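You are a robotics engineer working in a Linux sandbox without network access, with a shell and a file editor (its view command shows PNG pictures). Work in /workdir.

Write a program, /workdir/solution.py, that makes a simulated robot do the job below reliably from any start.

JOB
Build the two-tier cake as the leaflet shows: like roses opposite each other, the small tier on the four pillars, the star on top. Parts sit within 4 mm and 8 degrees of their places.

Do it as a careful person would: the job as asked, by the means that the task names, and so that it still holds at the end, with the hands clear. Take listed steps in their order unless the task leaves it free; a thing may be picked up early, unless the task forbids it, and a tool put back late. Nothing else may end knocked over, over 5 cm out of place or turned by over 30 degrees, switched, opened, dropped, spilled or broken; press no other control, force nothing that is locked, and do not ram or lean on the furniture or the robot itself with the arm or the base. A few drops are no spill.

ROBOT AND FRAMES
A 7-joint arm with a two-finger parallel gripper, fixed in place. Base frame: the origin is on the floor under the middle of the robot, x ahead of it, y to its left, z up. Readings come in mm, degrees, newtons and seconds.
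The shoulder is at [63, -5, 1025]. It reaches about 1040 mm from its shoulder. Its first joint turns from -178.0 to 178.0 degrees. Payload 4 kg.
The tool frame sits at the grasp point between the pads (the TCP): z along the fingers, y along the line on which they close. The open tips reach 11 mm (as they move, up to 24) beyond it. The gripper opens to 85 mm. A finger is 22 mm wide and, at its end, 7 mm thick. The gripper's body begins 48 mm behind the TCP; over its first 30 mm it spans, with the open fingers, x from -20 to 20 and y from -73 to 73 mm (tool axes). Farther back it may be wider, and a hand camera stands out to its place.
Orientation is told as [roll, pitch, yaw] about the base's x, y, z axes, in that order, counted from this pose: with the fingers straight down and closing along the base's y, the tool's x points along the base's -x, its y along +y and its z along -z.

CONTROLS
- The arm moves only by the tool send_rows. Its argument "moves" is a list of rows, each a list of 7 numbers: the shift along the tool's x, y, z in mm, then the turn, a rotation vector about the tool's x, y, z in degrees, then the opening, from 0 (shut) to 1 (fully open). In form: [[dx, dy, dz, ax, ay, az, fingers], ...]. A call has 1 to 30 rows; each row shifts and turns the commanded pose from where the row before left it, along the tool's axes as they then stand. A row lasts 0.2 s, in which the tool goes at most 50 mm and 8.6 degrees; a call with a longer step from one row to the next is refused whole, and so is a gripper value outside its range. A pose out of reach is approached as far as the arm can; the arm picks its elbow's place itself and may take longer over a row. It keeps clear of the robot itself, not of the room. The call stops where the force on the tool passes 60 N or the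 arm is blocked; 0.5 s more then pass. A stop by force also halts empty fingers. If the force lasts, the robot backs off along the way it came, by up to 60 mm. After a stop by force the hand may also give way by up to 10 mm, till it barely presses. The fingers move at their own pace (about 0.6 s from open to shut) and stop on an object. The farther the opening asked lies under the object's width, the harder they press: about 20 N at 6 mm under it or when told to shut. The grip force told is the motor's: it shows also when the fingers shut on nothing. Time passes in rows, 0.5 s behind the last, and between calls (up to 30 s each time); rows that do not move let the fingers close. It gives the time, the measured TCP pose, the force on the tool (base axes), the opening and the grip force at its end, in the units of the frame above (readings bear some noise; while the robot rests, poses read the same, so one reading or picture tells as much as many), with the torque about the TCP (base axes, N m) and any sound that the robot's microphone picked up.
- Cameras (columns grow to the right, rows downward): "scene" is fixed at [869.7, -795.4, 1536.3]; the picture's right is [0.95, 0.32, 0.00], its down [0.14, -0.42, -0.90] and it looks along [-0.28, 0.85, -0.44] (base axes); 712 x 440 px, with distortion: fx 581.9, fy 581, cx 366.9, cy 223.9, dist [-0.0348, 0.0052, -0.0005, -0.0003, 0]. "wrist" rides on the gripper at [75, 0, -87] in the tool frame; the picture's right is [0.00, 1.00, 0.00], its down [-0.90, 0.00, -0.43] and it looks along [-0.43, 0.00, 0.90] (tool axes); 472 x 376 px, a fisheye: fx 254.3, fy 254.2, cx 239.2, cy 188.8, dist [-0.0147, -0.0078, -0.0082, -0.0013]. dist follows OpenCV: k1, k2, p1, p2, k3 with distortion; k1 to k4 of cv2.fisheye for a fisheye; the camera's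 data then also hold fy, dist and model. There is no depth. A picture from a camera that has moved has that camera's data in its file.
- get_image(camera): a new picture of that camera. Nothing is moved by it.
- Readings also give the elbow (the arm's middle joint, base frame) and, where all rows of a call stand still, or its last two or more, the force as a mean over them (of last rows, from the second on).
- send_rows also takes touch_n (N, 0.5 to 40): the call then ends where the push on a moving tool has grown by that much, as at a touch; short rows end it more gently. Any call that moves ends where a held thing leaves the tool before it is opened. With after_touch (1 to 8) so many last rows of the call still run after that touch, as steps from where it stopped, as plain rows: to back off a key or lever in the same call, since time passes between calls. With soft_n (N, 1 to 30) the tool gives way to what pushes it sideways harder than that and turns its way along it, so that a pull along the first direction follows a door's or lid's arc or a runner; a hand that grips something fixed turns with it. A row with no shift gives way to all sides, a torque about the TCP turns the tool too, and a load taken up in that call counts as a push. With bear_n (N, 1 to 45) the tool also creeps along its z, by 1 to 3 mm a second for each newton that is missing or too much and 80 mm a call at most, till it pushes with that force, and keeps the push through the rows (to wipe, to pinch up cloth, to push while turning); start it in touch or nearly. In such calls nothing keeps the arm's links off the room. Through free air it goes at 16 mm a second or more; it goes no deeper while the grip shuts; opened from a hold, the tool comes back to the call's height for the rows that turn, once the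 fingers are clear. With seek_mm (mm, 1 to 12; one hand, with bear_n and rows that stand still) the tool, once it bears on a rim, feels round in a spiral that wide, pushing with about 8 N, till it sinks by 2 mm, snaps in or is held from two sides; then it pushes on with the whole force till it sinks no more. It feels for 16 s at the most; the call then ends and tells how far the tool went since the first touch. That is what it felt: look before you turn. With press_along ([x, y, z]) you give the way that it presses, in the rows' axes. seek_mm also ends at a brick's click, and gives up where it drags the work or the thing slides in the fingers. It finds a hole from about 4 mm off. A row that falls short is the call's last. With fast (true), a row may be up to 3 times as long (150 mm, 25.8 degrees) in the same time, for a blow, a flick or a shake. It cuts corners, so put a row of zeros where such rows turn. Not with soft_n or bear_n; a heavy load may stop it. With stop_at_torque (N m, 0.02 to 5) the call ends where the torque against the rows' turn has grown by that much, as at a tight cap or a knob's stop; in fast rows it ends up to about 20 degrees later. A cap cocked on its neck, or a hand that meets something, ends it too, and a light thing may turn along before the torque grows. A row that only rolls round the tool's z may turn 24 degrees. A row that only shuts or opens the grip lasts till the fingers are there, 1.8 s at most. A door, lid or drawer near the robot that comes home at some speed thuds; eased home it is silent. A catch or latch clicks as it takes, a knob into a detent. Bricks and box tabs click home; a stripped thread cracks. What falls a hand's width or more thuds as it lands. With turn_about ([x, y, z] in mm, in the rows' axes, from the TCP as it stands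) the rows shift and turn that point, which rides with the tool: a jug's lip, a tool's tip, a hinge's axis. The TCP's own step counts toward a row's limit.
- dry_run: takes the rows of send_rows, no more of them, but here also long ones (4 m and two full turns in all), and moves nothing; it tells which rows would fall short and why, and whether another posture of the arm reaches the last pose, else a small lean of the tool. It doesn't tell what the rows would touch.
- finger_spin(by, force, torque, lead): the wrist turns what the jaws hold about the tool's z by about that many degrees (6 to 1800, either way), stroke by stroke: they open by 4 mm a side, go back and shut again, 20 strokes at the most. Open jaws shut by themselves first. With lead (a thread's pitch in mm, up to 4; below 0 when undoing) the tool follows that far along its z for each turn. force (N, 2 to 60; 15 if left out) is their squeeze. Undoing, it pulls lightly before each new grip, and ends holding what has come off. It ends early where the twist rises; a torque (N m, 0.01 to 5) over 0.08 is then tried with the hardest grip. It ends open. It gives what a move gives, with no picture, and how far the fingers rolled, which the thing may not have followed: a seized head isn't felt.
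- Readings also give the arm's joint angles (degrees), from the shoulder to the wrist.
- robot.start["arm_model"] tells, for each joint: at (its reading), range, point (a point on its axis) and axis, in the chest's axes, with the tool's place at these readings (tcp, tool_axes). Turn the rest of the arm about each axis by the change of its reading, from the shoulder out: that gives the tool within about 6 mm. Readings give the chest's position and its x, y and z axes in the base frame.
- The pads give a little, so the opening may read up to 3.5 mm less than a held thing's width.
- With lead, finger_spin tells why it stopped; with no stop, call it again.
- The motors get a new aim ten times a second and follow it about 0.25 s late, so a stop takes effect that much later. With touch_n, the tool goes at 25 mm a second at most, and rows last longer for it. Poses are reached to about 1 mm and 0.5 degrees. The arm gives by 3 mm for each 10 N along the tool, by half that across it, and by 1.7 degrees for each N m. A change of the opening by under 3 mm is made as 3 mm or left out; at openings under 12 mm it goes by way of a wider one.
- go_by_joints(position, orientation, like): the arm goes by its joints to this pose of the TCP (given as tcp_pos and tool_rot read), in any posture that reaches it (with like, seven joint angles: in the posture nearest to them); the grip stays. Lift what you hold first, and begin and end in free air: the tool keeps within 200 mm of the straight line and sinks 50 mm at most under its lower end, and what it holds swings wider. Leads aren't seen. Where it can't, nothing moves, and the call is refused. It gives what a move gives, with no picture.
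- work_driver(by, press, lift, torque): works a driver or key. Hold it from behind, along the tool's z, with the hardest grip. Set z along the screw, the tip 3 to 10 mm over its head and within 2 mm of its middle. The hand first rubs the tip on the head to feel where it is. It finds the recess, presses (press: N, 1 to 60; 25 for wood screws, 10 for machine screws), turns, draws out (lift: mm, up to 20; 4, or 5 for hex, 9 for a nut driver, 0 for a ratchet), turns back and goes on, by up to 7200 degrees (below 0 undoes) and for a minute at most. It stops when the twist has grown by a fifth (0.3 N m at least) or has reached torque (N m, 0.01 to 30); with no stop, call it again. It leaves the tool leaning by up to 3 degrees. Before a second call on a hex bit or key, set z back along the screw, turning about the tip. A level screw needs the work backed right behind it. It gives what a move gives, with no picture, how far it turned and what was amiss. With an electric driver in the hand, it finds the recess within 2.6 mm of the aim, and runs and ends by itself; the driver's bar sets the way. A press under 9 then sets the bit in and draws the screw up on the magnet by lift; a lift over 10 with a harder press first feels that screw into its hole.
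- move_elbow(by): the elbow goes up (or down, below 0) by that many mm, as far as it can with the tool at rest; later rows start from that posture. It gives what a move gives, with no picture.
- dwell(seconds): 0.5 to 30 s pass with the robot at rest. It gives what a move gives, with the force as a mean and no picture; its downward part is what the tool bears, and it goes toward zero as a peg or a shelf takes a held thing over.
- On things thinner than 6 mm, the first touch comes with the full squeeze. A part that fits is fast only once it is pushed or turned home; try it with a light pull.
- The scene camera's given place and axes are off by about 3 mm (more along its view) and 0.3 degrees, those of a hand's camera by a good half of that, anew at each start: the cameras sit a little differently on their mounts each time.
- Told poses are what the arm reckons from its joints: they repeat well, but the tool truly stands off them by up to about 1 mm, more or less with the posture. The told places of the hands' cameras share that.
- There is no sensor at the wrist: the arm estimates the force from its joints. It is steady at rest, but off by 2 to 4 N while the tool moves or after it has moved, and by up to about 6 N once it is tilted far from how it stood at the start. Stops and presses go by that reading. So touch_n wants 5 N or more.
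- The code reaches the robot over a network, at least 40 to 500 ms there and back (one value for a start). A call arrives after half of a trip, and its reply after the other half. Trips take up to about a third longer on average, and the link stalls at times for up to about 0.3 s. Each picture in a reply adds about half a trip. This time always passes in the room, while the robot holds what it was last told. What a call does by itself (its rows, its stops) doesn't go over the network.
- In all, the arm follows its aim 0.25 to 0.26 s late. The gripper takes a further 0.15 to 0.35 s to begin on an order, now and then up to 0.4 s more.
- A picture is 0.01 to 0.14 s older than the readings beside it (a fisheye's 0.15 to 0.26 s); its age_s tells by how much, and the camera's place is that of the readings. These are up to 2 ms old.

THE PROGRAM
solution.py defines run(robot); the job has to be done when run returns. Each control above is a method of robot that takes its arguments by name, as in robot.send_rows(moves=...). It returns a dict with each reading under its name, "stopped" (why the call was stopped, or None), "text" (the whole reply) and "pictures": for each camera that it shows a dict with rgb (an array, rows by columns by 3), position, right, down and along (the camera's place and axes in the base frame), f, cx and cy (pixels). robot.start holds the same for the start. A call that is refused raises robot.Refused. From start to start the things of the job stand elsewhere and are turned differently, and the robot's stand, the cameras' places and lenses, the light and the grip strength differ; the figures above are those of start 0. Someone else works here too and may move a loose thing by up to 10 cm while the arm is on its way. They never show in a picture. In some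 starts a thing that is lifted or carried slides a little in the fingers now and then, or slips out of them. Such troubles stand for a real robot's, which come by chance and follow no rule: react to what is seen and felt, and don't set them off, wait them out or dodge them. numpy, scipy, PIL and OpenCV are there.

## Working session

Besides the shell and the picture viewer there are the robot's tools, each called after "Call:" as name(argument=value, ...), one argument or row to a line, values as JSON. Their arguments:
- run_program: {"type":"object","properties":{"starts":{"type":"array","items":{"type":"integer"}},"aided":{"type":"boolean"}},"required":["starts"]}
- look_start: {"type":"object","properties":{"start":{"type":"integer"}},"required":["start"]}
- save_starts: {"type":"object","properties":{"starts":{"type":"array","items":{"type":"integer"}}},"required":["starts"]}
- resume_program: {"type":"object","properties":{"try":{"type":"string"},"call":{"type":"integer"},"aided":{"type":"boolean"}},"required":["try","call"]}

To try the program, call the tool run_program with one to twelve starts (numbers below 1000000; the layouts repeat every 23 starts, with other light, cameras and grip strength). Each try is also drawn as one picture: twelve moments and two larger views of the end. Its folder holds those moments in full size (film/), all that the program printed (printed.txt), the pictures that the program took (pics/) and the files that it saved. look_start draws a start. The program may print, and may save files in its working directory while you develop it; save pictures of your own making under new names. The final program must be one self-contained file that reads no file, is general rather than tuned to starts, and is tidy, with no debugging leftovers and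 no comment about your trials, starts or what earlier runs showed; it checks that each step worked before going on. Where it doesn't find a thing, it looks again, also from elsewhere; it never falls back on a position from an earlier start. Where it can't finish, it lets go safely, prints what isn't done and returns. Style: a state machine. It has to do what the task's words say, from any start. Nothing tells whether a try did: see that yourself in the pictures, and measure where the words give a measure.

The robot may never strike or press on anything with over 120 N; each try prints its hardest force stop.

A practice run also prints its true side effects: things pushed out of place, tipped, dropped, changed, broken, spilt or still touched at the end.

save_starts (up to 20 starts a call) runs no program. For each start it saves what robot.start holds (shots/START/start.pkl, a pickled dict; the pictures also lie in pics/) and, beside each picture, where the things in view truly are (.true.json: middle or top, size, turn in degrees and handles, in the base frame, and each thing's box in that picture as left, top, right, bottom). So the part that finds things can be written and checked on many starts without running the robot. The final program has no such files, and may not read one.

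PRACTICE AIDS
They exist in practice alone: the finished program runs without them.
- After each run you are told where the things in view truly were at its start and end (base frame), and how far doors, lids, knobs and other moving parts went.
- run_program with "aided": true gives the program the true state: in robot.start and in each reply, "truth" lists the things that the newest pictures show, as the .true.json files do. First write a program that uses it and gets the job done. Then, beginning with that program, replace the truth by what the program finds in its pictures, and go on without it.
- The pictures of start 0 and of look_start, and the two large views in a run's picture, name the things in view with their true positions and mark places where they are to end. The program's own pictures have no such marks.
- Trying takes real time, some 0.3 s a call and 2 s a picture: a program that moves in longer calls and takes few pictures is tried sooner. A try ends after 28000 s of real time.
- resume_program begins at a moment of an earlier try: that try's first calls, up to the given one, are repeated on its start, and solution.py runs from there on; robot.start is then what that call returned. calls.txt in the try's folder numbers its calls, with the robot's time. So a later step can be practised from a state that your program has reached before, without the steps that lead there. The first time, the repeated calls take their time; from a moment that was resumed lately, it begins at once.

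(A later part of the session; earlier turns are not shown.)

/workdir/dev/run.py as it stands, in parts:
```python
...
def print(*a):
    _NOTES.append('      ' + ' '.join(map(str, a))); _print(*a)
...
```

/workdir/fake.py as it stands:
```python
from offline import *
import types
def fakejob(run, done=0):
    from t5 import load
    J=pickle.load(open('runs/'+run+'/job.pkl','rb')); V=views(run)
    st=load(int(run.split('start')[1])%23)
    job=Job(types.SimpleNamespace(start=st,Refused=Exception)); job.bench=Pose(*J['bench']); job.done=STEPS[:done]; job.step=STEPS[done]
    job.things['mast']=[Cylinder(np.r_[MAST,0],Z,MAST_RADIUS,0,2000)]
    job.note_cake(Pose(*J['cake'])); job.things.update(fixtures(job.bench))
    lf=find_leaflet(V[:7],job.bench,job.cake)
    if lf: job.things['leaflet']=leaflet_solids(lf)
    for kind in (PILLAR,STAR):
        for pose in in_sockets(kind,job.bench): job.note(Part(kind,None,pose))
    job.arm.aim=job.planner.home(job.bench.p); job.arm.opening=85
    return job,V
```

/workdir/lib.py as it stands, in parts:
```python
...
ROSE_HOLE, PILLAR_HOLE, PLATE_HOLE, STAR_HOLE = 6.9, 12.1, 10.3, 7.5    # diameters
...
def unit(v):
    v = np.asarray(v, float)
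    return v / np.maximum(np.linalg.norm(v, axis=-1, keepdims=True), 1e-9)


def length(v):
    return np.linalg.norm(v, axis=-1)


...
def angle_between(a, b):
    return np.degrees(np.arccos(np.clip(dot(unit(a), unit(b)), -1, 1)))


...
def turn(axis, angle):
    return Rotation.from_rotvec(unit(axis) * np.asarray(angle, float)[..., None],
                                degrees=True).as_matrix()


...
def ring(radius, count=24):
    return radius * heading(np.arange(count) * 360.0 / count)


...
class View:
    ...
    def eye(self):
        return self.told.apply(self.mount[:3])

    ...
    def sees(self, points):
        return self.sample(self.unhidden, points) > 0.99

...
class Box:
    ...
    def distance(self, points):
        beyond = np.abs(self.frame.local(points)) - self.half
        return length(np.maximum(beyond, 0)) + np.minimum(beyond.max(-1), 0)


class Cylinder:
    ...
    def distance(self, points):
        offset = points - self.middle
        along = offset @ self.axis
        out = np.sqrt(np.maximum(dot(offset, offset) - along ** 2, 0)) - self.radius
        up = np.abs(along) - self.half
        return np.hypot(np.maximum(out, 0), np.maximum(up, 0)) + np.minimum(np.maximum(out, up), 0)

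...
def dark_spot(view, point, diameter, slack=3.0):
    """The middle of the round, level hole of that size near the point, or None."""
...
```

```bash
cd /workdir && cat > t56.py <<'E'
from fake import *
import re
job,V=fakejob('053_start54',2); B=job.bench; K=job.arm.kinematics
c=np.array([221,397,895.])
seen=[]
for v in V[:78]:
    if v.sees(c+52*Z+ring(30,8)).all() and length(v.eye-c)<520:
        p=dark_spot(v,c+49*Z,STAR_HOLE,12.0)
        if p is not None:
            d=unit(p-v.eye); s=((c[:2]-v.eye[:2])@d[:2])/(d[:2]@d[:2]); q=v.eye+s*d
            print(v.n,v.last['time_s'],v.tag[-22:],'z',q[2].round(1),'miss',(q-c)[:2].round(1),'slope',angle_between(d,-Z).round())
def chain(j):
    p,R=K.shoulder,np.eye(3); out=[]
    for axis,a,link in zip((Z,Y,-Z,Y,-Z,Y,-Z),j,(0,K.upper,0,K.fore,0,K.hand,0)):
        R=R@turn(axis,a); p=p+link*R[:,2]
        if link: out.append(p)
    return out
for l in open('runs/053_start54/moves.txt'):
    n=int(l.split()[0])
    if 222<=n<=243:
        j=eval(re.search(r' j=(\[.*?\])',l)[1]); e,w,t=chain(j)
        pts=e+np.linspace(0,1,30)[:,None]*(w-e)
        g={k:round(min(s.distance(pts).min() for s in S)) for k,S in job.things.items()}
        print(n,j,'elbow',e.round(),'wrist',w.round(),sorted(g.items(),key=lambda x:x[1])[:2],'leant' in l)
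print(K.upper,K.fore,K.hand)
E
python3 t56.py; grep -l "leant" runs/*/moves.txt; grep -h -o "'the [a-z ]* leant[^']*'" runs/*/moves.txt | sort | uniq -c
```

```text
1 12.4 g/survey/survey_cake z 946.3 miss [1.6 1.7] slope 52.0
5 37.3 g/survey/survey_cake z 945.8 miss [1.3 1.1] slope 61.0
71 644.9 r/look_round/look_from z 939.3 miss [3.  2.1] slope 11.0
72 648.7 r/look_round/look_from z 956.4 miss [ 2.1 -0.6] slope 12.0
73 652.5 r/look_round/look_from z 925.7 miss [-0.2  2.4] slope 13.0
75 708.8 r/look_round/look_from z 953.1 miss [0.2 2.7] slope 11.0
76 713.2 r/look_round/look_from z 941.9 miss [3.5 2. ] slope 13.0
77 717.1 r/look_round/look_from z 924.6 miss [ 0.8 -0.5] slope 12.0
224 [-149.9, -32.7, -122.1, 87.0, -42.8, 62.1, 125.5] elbow [ 257.  114. 1379.] wrist [ 519.  -41. 1303.] [('mast', 293), ('part 1', 336)] False
225 [-149.9, -32.8, -122.1, 86.9, -42.7, 62.1, 125.4] elbow [ 257.  114. 1378.] wrist [ 520.  -41. 1302.] [('mast', 294), ('part 1', 335)] False
228 [-158.3, -53.6, -111.1, 48.6, -57.9, 104.9, -10.3] elbow [ 375.  125. 1274.] wrist [ 658.    1. 1329.] [('part 0', 314), ('part 1', 321)] False
229 [-158.3, -53.6, -111.1, 48.6, -57.9, 104.9, -10.3] elbow [ 375.  125. 1274.] wrist [ 658.    1. 1329.] [('part 0', 314), ('part 1', 321)] False
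231 [-158.5, -53.8, -111.2, 48.1, -57.9, 105.3, -10.5] elbow [ 376.  124. 1273.] wrist [ 660.    2. 1329.] [('part 0', 313), ('part 1', 320)] False
233 [-116.3, -90.7, -81.7, 64.7, -37.4, 73.4, -71.2] elbow [ 246.  377. 1020.] wrist [ 558.  373. 1059.] [('leaflet', 108), ('cake', 118)] True
234 [-116.4, -90.7, -81.7, 64.6, -37.4, 73.5, -71.2] elbow [ 247.  377. 1020.] wrist [ 559.  373. 1059.] [('leaflet', 108), ('cake', 117)] True
236 [-118.8, -92.1, -83.1, 67.2, -39.2, 68.4, -69.8] elbow [ 263.  369. 1009.] wrist [ 574.  338. 1040.] [('cake', 96), ('left yellow rose', 97)] True
237 [-118.8, -92.2, -83.0, 67.5, -39.2, 68.1, -69.7] elbow [ 263.  368. 1009.] wrist [ 574.  336. 1039.] [('cake', 95), ('left yellow rose', 96)] True
238 [-118.8, -92.2, -83.0, 67.4, -39.1, 68.3, -69.6] elbow [ 263.  368. 1009.] wrist [ 574.  337. 1039.] [('cake', 95), ('back pink rose', 97)] True
239 [-119.0, -88.6, -81.4, 66.8, -37.3, 70.0, -66.8] elbow [ 264.  368. 1035.] wrist [ 573.  337. 1081.] [('left yellow rose', 120), ('cake', 125)] True
241 [-136.7, -38.3, -106.9, 92.9, -56.9, 97.5, -43.9] elbow [ 250.  179. 1355.] wrist [ 501.    3. 1286.] [('mast', 281), ('part 1', 313)] False
242 [-136.7, -38.3, -106.9, 92.8, -56.9, 97.5, -43.9] elbow [ 250.  179. 1355.] wrist [ 501.    3. 1286.] [('mast', 281), ('part 1', 313)] False
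420.80834117208263 314.50370427071283 309.5001292406841
runs/053_start54/moves.txt
      1 'the forearm leant on something, up to 13 N'
      1 'the forearm leant on something, up to 14 N'
      1 'the forearm leant on something, up to 18 N'
      1 'the forearm leant on something, up to 19 N'
      1 'the forearm leant on something, up to 24 N'
      1 'the forearm leant on something, up to 5 N'
```

```bash
cd /workdir && wc -l src/*.py && cat mk.sh mkfinal.sh && cat src/a_head.py src/c_model.py src/d_arm.py
```

```text
   182 src/a_head.py
    82 src/b_cam.py
   207 src/c_model.py
   119 src/d_arm.py
   262 src/e_see.py
   372 src/f_parts.py
   607 src/g_plan.py
   736 src/h_job.py
     2 src/z_run.py
  2569 total
#!/bin/bash
# usage: mk.sh [extra files]  -> solution.py (and lib.py for offline use)
cd /workdir; cat src/[a-w]_*.py > lib.py; cat lib.py "$@" > solution.py; python3 -m py_compile solution.py
#!/bin/bash
cd /workdir; cat src/[a-w]_*.py src/z_run.py | grep -v '^ *note(' > solution.py; python3 -m py_compile solution.py
"""Builds the two-tier cake of the leaflet: roses, pillars, small tier, star.

Lengths are in mm, angles in degrees, places in the robot's base frame unless noted.
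"""
import enum
import functools
import itertools
from collections import namedtuple

import cv2
import numpy as np
from scipy import ndimage
from scipy.optimize import least_squares
from scipy.spatial.transform import Rotation

# --------------------------------------------------------------------------------------
# Dimensions of the kit and of the hand
# --------------------------------------------------------------------------------------
COUNTER_HEIGHT = 850.0          # nominal; measured anew from the large tier
CAKE_HEIGHT, CAKE_RADIUS, BOARD_RADIUS = 82.0, 101.0, 125.0
ROSE_HOLES = [(78.0, 0), (0, 78.0), (-78.0, 0), (0, -78.0)]
PILLAR_HOLES = [(46.7, 46.7), (-46.7, 46.7), (-46.7, -46.7), (46.7, -46.7)]
ROSE_HOLE, PILLAR_HOLE, PLATE_HOLE, STAR_HOLE = 6.9, 12.1, 10.3, 7.5    # diameters

# The bench frame has its origin on the counter under the star's socket in the rack,
# x along the rack, away from the cakes, and y towards the wall.
RACK_HEIGHT, SOCKET_DEPTH = 30.0, 25.0
RACK_OUTLINE = (-130.0, 130.0, -82.0, 21.0)
RACK_ROSE_SOCKETS = [(-90.0, -60.0), (-30.0, -60.0), (30.0, -60.0), (90.0, -60.0)]
RACK_PILLAR_SOCKETS = [(-112.0, 0), (-60.0, 0), (60.0, 0), (112.0, 0)]
COUNTER_FRONT, COUNTER_END = -124.0, -665.0
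SEARCH_SPOTS = [(150, -50), (20, -50), (-110, -50), (-110, 80), (20, 80), (150, 80), (150, 210),
                (20, 210), (-110, 210), (-240, 100), (-240, -30), (-370, -30), (-370, 100)]
LEAFLET_WIDTH, LEAFLET_LENGTH, LEAFLET_LEAN = 420.0, 303.0, 29.0

# A part's own origin is the point by which it is gripped; its axis runs to its tip.
ROSE_TIP, ROSE_BASE, ROSE_MIDDLE, ROSE_TOP, ROSE_RADIUS = 40.0, 9.5, 1.5, -9.0, 13.0
PILLAR_TIP, PILLAR_BASE, PILLAR_CAP, PILLAR_TOP, PILLAR_RADIUS = 106.0, 36.0, -12.0, -24.0, 11.0
STAR_TIP, STAR_RADIUS, STAR_NOTCH, STAR_THICKNESS = 72.0, 26.0, 11.0, 6.0
PLATE_RADIUS, PLATE_THICKNESS, STAND_HEIGHT, STAND_RADIUS = 82.0, 4.0, 45.0, 36.0
TIER_RADIUS, TIER_HEIGHT = 50.0, 52.0

FULL_OPENING, FINGER_WIDTH = 85.0, 22.0
SPARE_OPENING = 11.0            # how much wider than a part the fingers come and go
APPROACH, HOVER = 45.0, 20.0    # the last straight way to a part; a tip's height over its hole
MAST, MAST_RADIUS, LINK_RADIUS = np.array([-61.0, 174.0]), 30.0, 52.0    # on the robot's stand

X, Y, Z = np.eye(3)
FINGERS_DOWN = np.diag([-1.0, 1.0, -1.0])


class Trouble(Exception):
    """A step did not work; the state machine decides how to go on."""


# --------------------------------------------------------------------------------------
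# Geometry
# --------------------------------------------------------------------------------------
def unit(v):
    v = np.asarray(v, float)
    return v / np.maximum(np.linalg.norm(v, axis=-1, keepdims=True), 1e-9)


def length(v):
    return np.linalg.norm(v, axis=-1)


def dot(a, b):
    return np.sum(a * b, axis=-1)


def sin(angle):
    return np.sin(np.radians(angle))


def cos(angle):
    return np.cos(np.radians(angle))


def angle_between(a, b):
    return np.degrees(np.arccos(np.clip(dot(unit(a), unit(b)), -1, 1)))


def heading(angle):
    """The level direction at that angle from the base's x."""
    return np.stack([cos(angle), sin(angle), np.zeros_like(angle, float)], -1)


def bearing(v):
    return np.degrees(np.arctan2(v[..., 1], v[..., 0]))


def wrap(angle, period=360.0):
    return (angle + period / 2) % period - period / 2


def turn(axis, angle):
    return Rotation.from_rotvec(unit(axis) * np.asarray(angle, float)[..., None],
                                degrees=True).as_matrix()


def axes(z, x):
    """The rotation with that z axis whose x axis is nearest to x."""
    z = unit(z)
    x = unit(x - z * dot(x, z)[..., None])
    z = np.broadcast_to(z, x.shape)
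    return np.stack([x, np.cross(z, x), z], -1)


def tilting(start, end):
    """The shortest rotation that takes the direction start to end."""
    return turn(np.cross(start, end) + 1e-9 * X, angle_between(start, end))


def to_segment(point, start, end):
    share = np.clip(dot(point - start, end - start) / (dot(end - start, end - start) + 1e-9), 0, 1)
    return length(start + share[..., None] * (end - start) - point)


def ring(radius, count=24):
    return radius * heading(np.arange(count) * 360.0 / count)


def flat(points):
    """Points of a plane as points in space."""
    return np.pad(np.asarray(points, float), ((0, 0), (0, 1)))


class Pose(namedtuple("Pose", "p R")):
    """A place and a rotation."""

    def apply(self, points):
        return np.asarray(points, float) @ self.R.T + self.p

    def local(self, points):
        return (np.asarray(points, float) - self.p) @ self.R

    def times(self, other):
        return Pose(self.apply(other.p), self.R @ other.R)

    def inverse(self):
        return Pose(-self.p @ self.R, self.R.T)

    def shifted(self, by):
        return Pose(self.p + by, self.R)

    def turned(self, axis, angle, about):
        rotation = turn(axis, angle)
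        return Pose(about + rotation @ (self.p - about), rotation @ self.R)

    def gap(self, other):
        """Distance and angle to another pose."""
        angle = Rotation.from_matrix(self.R.T @ other.R).magnitude()
        return length(other.p - self.p), np.degrees(angle)

    @property
    def yaw(self):
        return bearing(self.R[:, 0])

    @property
    def axis(self):
        return self.R[:, 2]


def level_pose(x, y, z, yaw):
    return Pose(np.array([x, y, z], float), turn(Z, yaw))


def stacked(poses):
    return np.array([pose.p for pose in poses]), np.array([pose.R for pose in poses])


def line(start, goal, step=8.0, swing=4.0):
    """Poses along the straight way from start (left out) to goal."""
    distance, angle = start.gap(goal)
    count = int(max(1, np.ceil(distance / step), np.ceil(angle / swing)))
    shares = np.arange(1, count + 1)[:, None] / count
    whole = Rotation.from_matrix(start.R.T @ goal.R).as_rotvec()
    rotations = start.R @ Rotation.from_rotvec(shares * whole).as_matrix()
    return [Pose(p, R) for p, R in zip(start.p + shares * (goal.p - start.p), rotations)]


# --------------------------------------------------------------------------------------
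# Shapes of the hand and of the obstacles
# --------------------------------------------------------------------------------------
def finger_tip(opening):
    """How far the fingertips reach beyond the TCP."""
    return np.sqrt(57.0 ** 2 - (opening / 2 - 5.5) ** 2) - 32.0


def finger_sections(opening):
    """The links of the finger at +y: (half width along x, outline in y and z)."""
    pad, tip = opening / 2, finger_tip(opening)
    elbow = (np.interp(opening, [0, 40, 85], [63, 68, 73]),
             np.interp(opening, [0, 40, 85], [-59, -75, -90]))
    return [
        (11.0, [(pad, tip), (pad + 7, tip), (pad + 7, tip - 38), (pad, tip - 38)]),
        (8.5, [(pad + 7, tip - 7), (pad + 13.5, tip - 7), (pad + 13.5, tip - 38),
               (pad + 7, tip - 38)]),
        (15.0, [(pad + 2, tip - 38), (pad + 14, tip - 37), (pad + 32, tip - 45),
                (pad + 33, tip - 56), (pad + 2, tip - 56)]),
        (19.5, [(pad + 2, tip - 56), (pad + 35, tip - 55), (elbow[0], elbow[1] + 4),
                (elbow[0] - 2, elbow[1] - 8), (30, -95), (8, -85)]),
    ]


def finger_solids(opening):
    """The corners of the convex pieces of both fingers and the palm, in the tool frame."""
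    solids = [np.array(list(itertools.product((-12, 12), (-30, 30), (-48, -90))), float)]
    for (half, outline), side in itertools.product(finger_sections(opening), (-1, 1)):
        solids.append(np.array([(x, side * y, z) for x in (-half, half) for y, z in outline]))
    return solids


@functools.lru_cache(maxsize=64)
def hand_spheres(opening):
    """Rows of x, y, z and radius that cover the hand, its cameras and the last link."""
    spheres = []
    for (half, outline), side in itertools.product(finger_sections(opening), (-1, 1)):
        for a, b in zip(outline, outline[1:] + outline[:1]):
            count = int(np.ceil(length(np.subtract(b, a)) / (9 if half < 12 else 14)))
            spheres += [(x, side * y, z, 0) for y, z in np.linspace(a, b, count, endpoint=False)
                        for x in (-half, 0, half)]
    spheres += [(0, y, -68, 21) for y in (-20, 0, 20)]
    spheres += [(0, 0, z, 39) for z in range(-105, -170, -16)]
    spheres += [(0, 0, z, 47) for z in range(-190, -330, -24)]
    spheres += [(x, y, z, 1) for x in (-56, -43, -30) for y in (-17, 0, 17)
                for z in (-80, -93, -106, -120)]
    spheres += [(80, y, -100, 21) for y in (-8, 8)] + [(52, 0, -118, 14)]
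    spheres += [(x, y, -150, 20) for x in (45, 62) for y in (-30, -10, 10, 30)]
    return np.array(spheres, float)


class Box:
    def __init__(self, frame, xs, ys, zs):
        spans = np.array([xs, ys, zs], float)
        self.frame = Pose(frame.apply(spans.mean(1)), frame.R)
        self.half = np.abs(spans[:, 1] - spans[:, 0]) / 2

    def distance(self, points):
        beyond = np.abs(self.frame.local(points)) - self.half
        return length(np.maximum(beyond, 0)) + np.minimum(beyond.max(-1), 0)


class Cylinder:
    def __init__(self, point, axis, radius, start, end):
        self.middle = point + axis * (start + end) / 2
        self.axis, self.radius, self.half = axis, radius, abs(end - start) / 2

    def distance(self, points):
        offset = points - self.middle
        along = offset @ self.axis
        out = np.sqrt(np.maximum(dot(offset, offset) - along ** 2, 0)) - self.radius
        up = np.abs(along) - self.half
        return np.hypot(np.maximum(out, 0), np.maximum(up, 0)) + np.minimum(np.maximum(out, up), 0)

    def edges(self, eye):
        """Points on the rims and flanks of a cylinder along z, and the way each edge runs."""
        offset = eye - self.middle
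        half = np.degrees(np.arccos(min(self.radius / length(offset[:2]), 1.0)))
        for side in (-1, 1):
            flank = self.middle + self.radius * heading(bearing(offset) + side * half)
            for height in np.arange(1 - self.half, self.half, 1.5):
                yield flank + height * Z, Z
            for spoke in ring(self.radius, int(1.5 * self.radius)):
                yield self.middle + spoke + side * self.half * Z, unit(np.cross(Z, spoke))


class FlatStar:
    """Five points about the origin in the x-z plane, one of them towards -z."""

    CORNERS = np.array([radius * turn(Y, 36.0 * index) @ -Z
                        for index, radius in enumerate([STAR_RADIUS, STAR_NOTCH] * 5)])

    def distance(self, points):
        angle = np.abs(wrap(np.degrees(np.arctan2(points[..., 0], -points[..., 2])), 72.0))
        folded = length(points[..., ::2])[..., None] * heading(angle)
        normal = unit(np.cross(STAR_NOTCH * heading(np.float64(36)) - STAR_RADIUS * X, Z))
        return np.maximum((folded - STAR_RADIUS * X) @ normal,
                          np.abs(points[..., 1]) - STAR_THICKNESS / 2)

    def edges(self, _eye):
        for corner, following in zip(self.CORNERS, np.roll(self.CORNERS, 1, axis=0)):
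            for across in np.linspace(-0.4, 0.4, 9) * STAR_THICKNESS:
                yield corner + across * Y, Y
            for side, share in itertools.product((-0.5, 0.5), np.linspace(0.1, 0.9, 7)):
                yield (corner + share * (following - corner) + side * STAR_THICKNESS * Y,
                       unit(following - corner))


def clearance(solids, places, rotations, spheres):
    """For each tool pose, the least gap between the spheres and the solids."""
    points = spheres[:, :3] @ np.swapaxes(rotations, 1, 2) + places[:, None]
    reach = (length(spheres[:, :3]) + spheres[:, 3]).max()
    least = np.full(len(places), 100.0)
    for solid in solids:
        near = (solid.distance(places) < reach + least) & (least > -5)
        if near.any():
            gaps = (solid.distance(points[near]) - spheres[:, 3]).min(1)
            least[near] = np.minimum(least[near], gaps)
    return least


# --------------------------------------------------------------------------------------
# The arm's reach
# --------------------------------------------------------------------------------------
class Kinematics:
    """The arm as ball joint, hinge and ball joint, passing in front of the mast or behind it.

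    The elbow swivels up to that far from its top; the joints keep spare degrees from their ends."""

    FLANGE = np.diag([-1.0, -1.0, 1.0])

    def __init__(self, start, swivel=45.0, spare=4.0, behind=False):
        model = start["arm_model"]
        points = np.array(model["point"], float) + start["chest position"]
        self.shoulder = np.array([points[0, 0], points[0, 1], points[1, 2]])
        self.upper, self.fore = length(points[3] - points[1]), length(points[5] - points[3])
        self.hand = length(np.add(model["tcp"], start["chest position"]) - points[5])
        self.limit = np.array(model["range"], float)[:, 1] - [0, 0, 0, 0, 6, 0, 3]
        self.swivels = np.arange(-swivel, swivel + 1, 15.0 if spare else 6.0)
        self.spare, self.behind = spare, behind

    def postures(self, places, rotations):
        """For each pose and swivel: the joint angles, and the room left at each of the limits."""
        wrist = (places - self.hand * rotations[:, :, 2])[:, None]
        span = length(wrist - self.shoulder)[..., None]
        along = (wrist - self.shoulder) / span
        up = unit(Z - along * along[..., 2:])
        near = np.clip((self.upper ** 2 + span ** 2 - self.fore ** 2) / (2 * self.upper * span),
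                       -1, 1)
        swivel = self.swivels[None, :, None]
        upper = near * along + np.sqrt(1 - near ** 2) * (
            cos(swivel) * up + sin(swivel) * np.cross(along, up))
        elbow = self.shoulder + self.upper * upper
        fore = unit(wrist - elbow)
        hinge = unit(np.cross(upper, fore))
        frame = np.stack([np.cross(hinge, fore), hinge, fore], -1)
        m = np.swapaxes(frame, -1, -2) @ (rotations @ self.FLANGE)[:, None]

        forward = np.where(self.behind | (dot(np.cross(Z, upper), hinge) > -1e-9), 1, -1)
        q1 = bearing(upper * forward[..., None])
        side = heading(q1 + 90)
        joints = np.stack([
            q1, angle_between(upper, Z) * forward,
            -np.degrees(np.arctan2(dot(np.cross(side, hinge), upper), dot(side, hinge))),
            angle_between(upper, fore), -bearing(m[..., :2, 2]),
            np.degrees(np.arccos(np.clip(m[..., 2, 2], -1, 1))),
            -np.degrees(np.arctan2(m[..., 2, 1], -m[..., 2, 0]))], -1)

        chain = np.array(np.broadcast_arrays(
            self.shoulder, elbow, wrist, wrist + 0.6 * (places[:, None] - wrist)))[..., :2]
        winding = wrap(np.diff(bearing(chain - MAST), axis=0)).sum(0)
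        from_mast = to_segment(MAST, chain[:-1], chain[1:]).min(0) - MAST_RADIUS - LINK_RADIUS
        from_base = to_segment(self.shoulder[:2], chain[2], chain[3]) - 2 * LINK_RADIUS
        from_mast = np.where((winding < -60) == self.behind, from_mast, -150 - from_mast)
        if self.behind:
            joints[..., 0] %= 360
        room = np.stack([joints[..., 3] - 10, joints[..., 5] - 8, from_mast / 3, from_base / 3], -1)
        return joints, np.concatenate([self.limit - np.abs(joints), room], -1) - self.spare

    def solve(self, places, rotations):
        """Joint angles for each pose, and their strain: about 0 at ease, inf out of reach."""
        joints, room = self.postures(places, rotations)
        strain = np.exp(-np.maximum(room, 0) / 8).sum(-1) + (self.swivels / 45) ** 2
        strain[room.min(-1) < 0] = np.inf
        best, rows = strain.argmin(1), np.arange(len(places))
        return joints[rows, best], strain[rows, best]

    def strain(self, poses):
        return self.solve(*stacked(poses))[1]

    def margins(self, places, rotations):
        """For each pose, the room left at the nearest limit; below 0 it is out of reach."""
        return self.postures(places, rotations)[1].min(-1).max(-1)

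    def tools(self, joints):
        """The tool's places and rotations at these joint angles."""
        places, rotations = self.shoulder, np.eye(3)
        for axis, angles, link in zip((Z, Y, -Z, Y, -Z, Y, -Z), np.transpose(joints),
                                      (0, self.upper, 0, self.fore, 0, self.hand, 0)):
            rotations = rotations @ turn(axis, angles)
            places = places + link * rotations[..., 2]
        return places, rotations @ self.FLANGE

    def outward(self, point):
        return unit((point - self.shoulder) * [1, 1, 0])


# --------------------------------------------------------------------------------------
# Moving the arm
# --------------------------------------------------------------------------------------
class Arm:
    """The robot in absolute poses: pose is the measured one, aim the commanded one."""

    def __init__(self, robot):
        self.robot = robot
        self.kinematics = Kinematics(robot.start)
        self.mount = np.zeros(6)
        self.read(robot.start)
        self.aim = self.pose
        self.asked = min(self.opening, FULL_OPENING)
        self.camera = self.pose.inverse().times(
            View(robot.start["pictures"]["wrist"], self.pose, self.opening, self.mount).told)

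    def read(self, reply):
        rotation = Rotation.from_euler("xyz", reply["tool_rot"], degrees=True).as_matrix()
        self.pose = Pose(np.array(reply["tcp_pos"], float), rotation @ FINGERS_DOWN)
        self.opening, self.squeeze = reply["grip_width"], reply["grip_force"]
        self.force = np.array(reply["ft_force"], float)
        self.joints = np.array(reply["joint angles"], float)
        self.stopped = reply.get("stopped")

    def rows(self, path):
        result = []
        for before, after in zip([self.aim] + path, path):
            step = before.inverse().times(after)
            swing = Rotation.from_matrix(step.R).as_rotvec(degrees=True)
            result.append([float(v) for v in (*step.p, *swing, self.asked / FULL_OPENING)])
        return result

    def follow(self, path, **guard):
        """Goes through the poses, a row each. False if the arm was stopped or fell short."""
        path = path + path[-1:]
        for first in range(0, len(path), 30):
            piece = path[first:first + 30]
            self.read(self.robot.send_rows(moves=self.rows(piece), **guard))
            self.aim = piece[-1]
            distance, angle = self.pose.gap(self.aim)
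            if self.stopped or distance > 6 or angle > 3:
                self.aim = self.pose
                return False
        return True

    def straight(self, goal, step=20.0, swing=6.0, **guard):
        return self.follow(line(self.aim, goal, step, swing), **guard)

    def feel(self, path, force):
        """Follows the path slowly. False if the tool bears on something before it is through."""
        unloaded = self.force
        for _ in range(6):
            if self.follow(path, touch_n=force):
                return True
            path = path[np.argmin([length(pose.p - self.aim.p) for pose in path]) + 1:]
            if not path or length(path[-1].p - self.aim.p) < 2.5:
                return True
            if ("held thing left" in (self.stopped or "")
                    or (unloaded - self.force) @ unit(path[0].p - self.aim.p) > 0.6 * force + 2):
                break
        return False

    def glide(self, path, step=45.0, swing=8.0):
        """Follows a finely sampled path with a soft start and end."""
        gaps = np.array([a.gap(b) for a, b in zip([self.aim] + path, path)])
        effort = np.r_[0, np.cumsum(np.maximum(gaps[:, 0] / step, gaps[:, 1] / swing) + 1e-6)]
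        count = int(np.ceil(effort[-1])) + 3
        speeds = np.minimum(np.minimum(np.arange(1, count + 1), np.arange(count, 0, -1)) / 3, 1)
        poses, result = [self.aim] + path, []
        for mark in np.interp(np.cumsum(speeds) / speeds.sum() * effort[-1], effort,
                              np.arange(len(poses))):
            index = min(int(mark), len(path) - 1)
            step_between = poses[index].inverse().times(poses[index + 1])
            share = mark - index
            swing_between = Rotation.from_matrix(step_between.R).as_rotvec()
            result.append(poses[index].times(Pose(
                share * step_between.p, Rotation.from_rotvec(share * swing_between).as_matrix())))
        return self.follow(result)

    def reaches(self, path):
        """Asks the robot whether it can follow the path from its present posture."""
        picks = np.unique(np.linspace(0, len(path) - 1, min(len(path), 28)).round().astype(int))
        reply = self.robot.dry_run(moves=self.rows([path[i] for i in picks]))
        return "fall short" not in reply["text"]

    def jump(self, goal, like):
        """Changes the posture; for free air only."""
        orientation = Rotation.from_matrix(goal.R @ FINGERS_DOWN).as_euler("xyz", degrees=True)
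        try:
            self.read(self.robot.go_by_joints(position=goal.p.tolist(),
                                              orientation=orientation.tolist(),
                                              like=[float(angle) for angle in like]))
        except self.robot.Refused:
            return False
        arrived = not self.stopped and self.pose.gap(goal)[0] < 6
        self.aim = goal if arrived else self.pose
        return arrived

    def hop(self, joints):
        return self.jump(Pose(*self.kinematics.tools(joints)), joints)

    def grip(self, opening):
        self.asked = float(np.clip(opening, 0, FULL_OPENING))
        self.read(self.robot.send_rows(moves=self.rows([self.aim])))
        if self.stopped:
            self.aim = self.pose

    def rest(self):
        self.read(self.robot.dwell(seconds=0.5))

    def look(self):
        """A picture from the wrist, once the arm has come to rest."""
        self.rest()
        picture = self.robot.get_image(camera="wrist")["pictures"]["wrist"]
        view = View(picture, self.pose, self.opening, self.mount)
        view.tool = view.told.times(self.camera.inverse())
        return view
```

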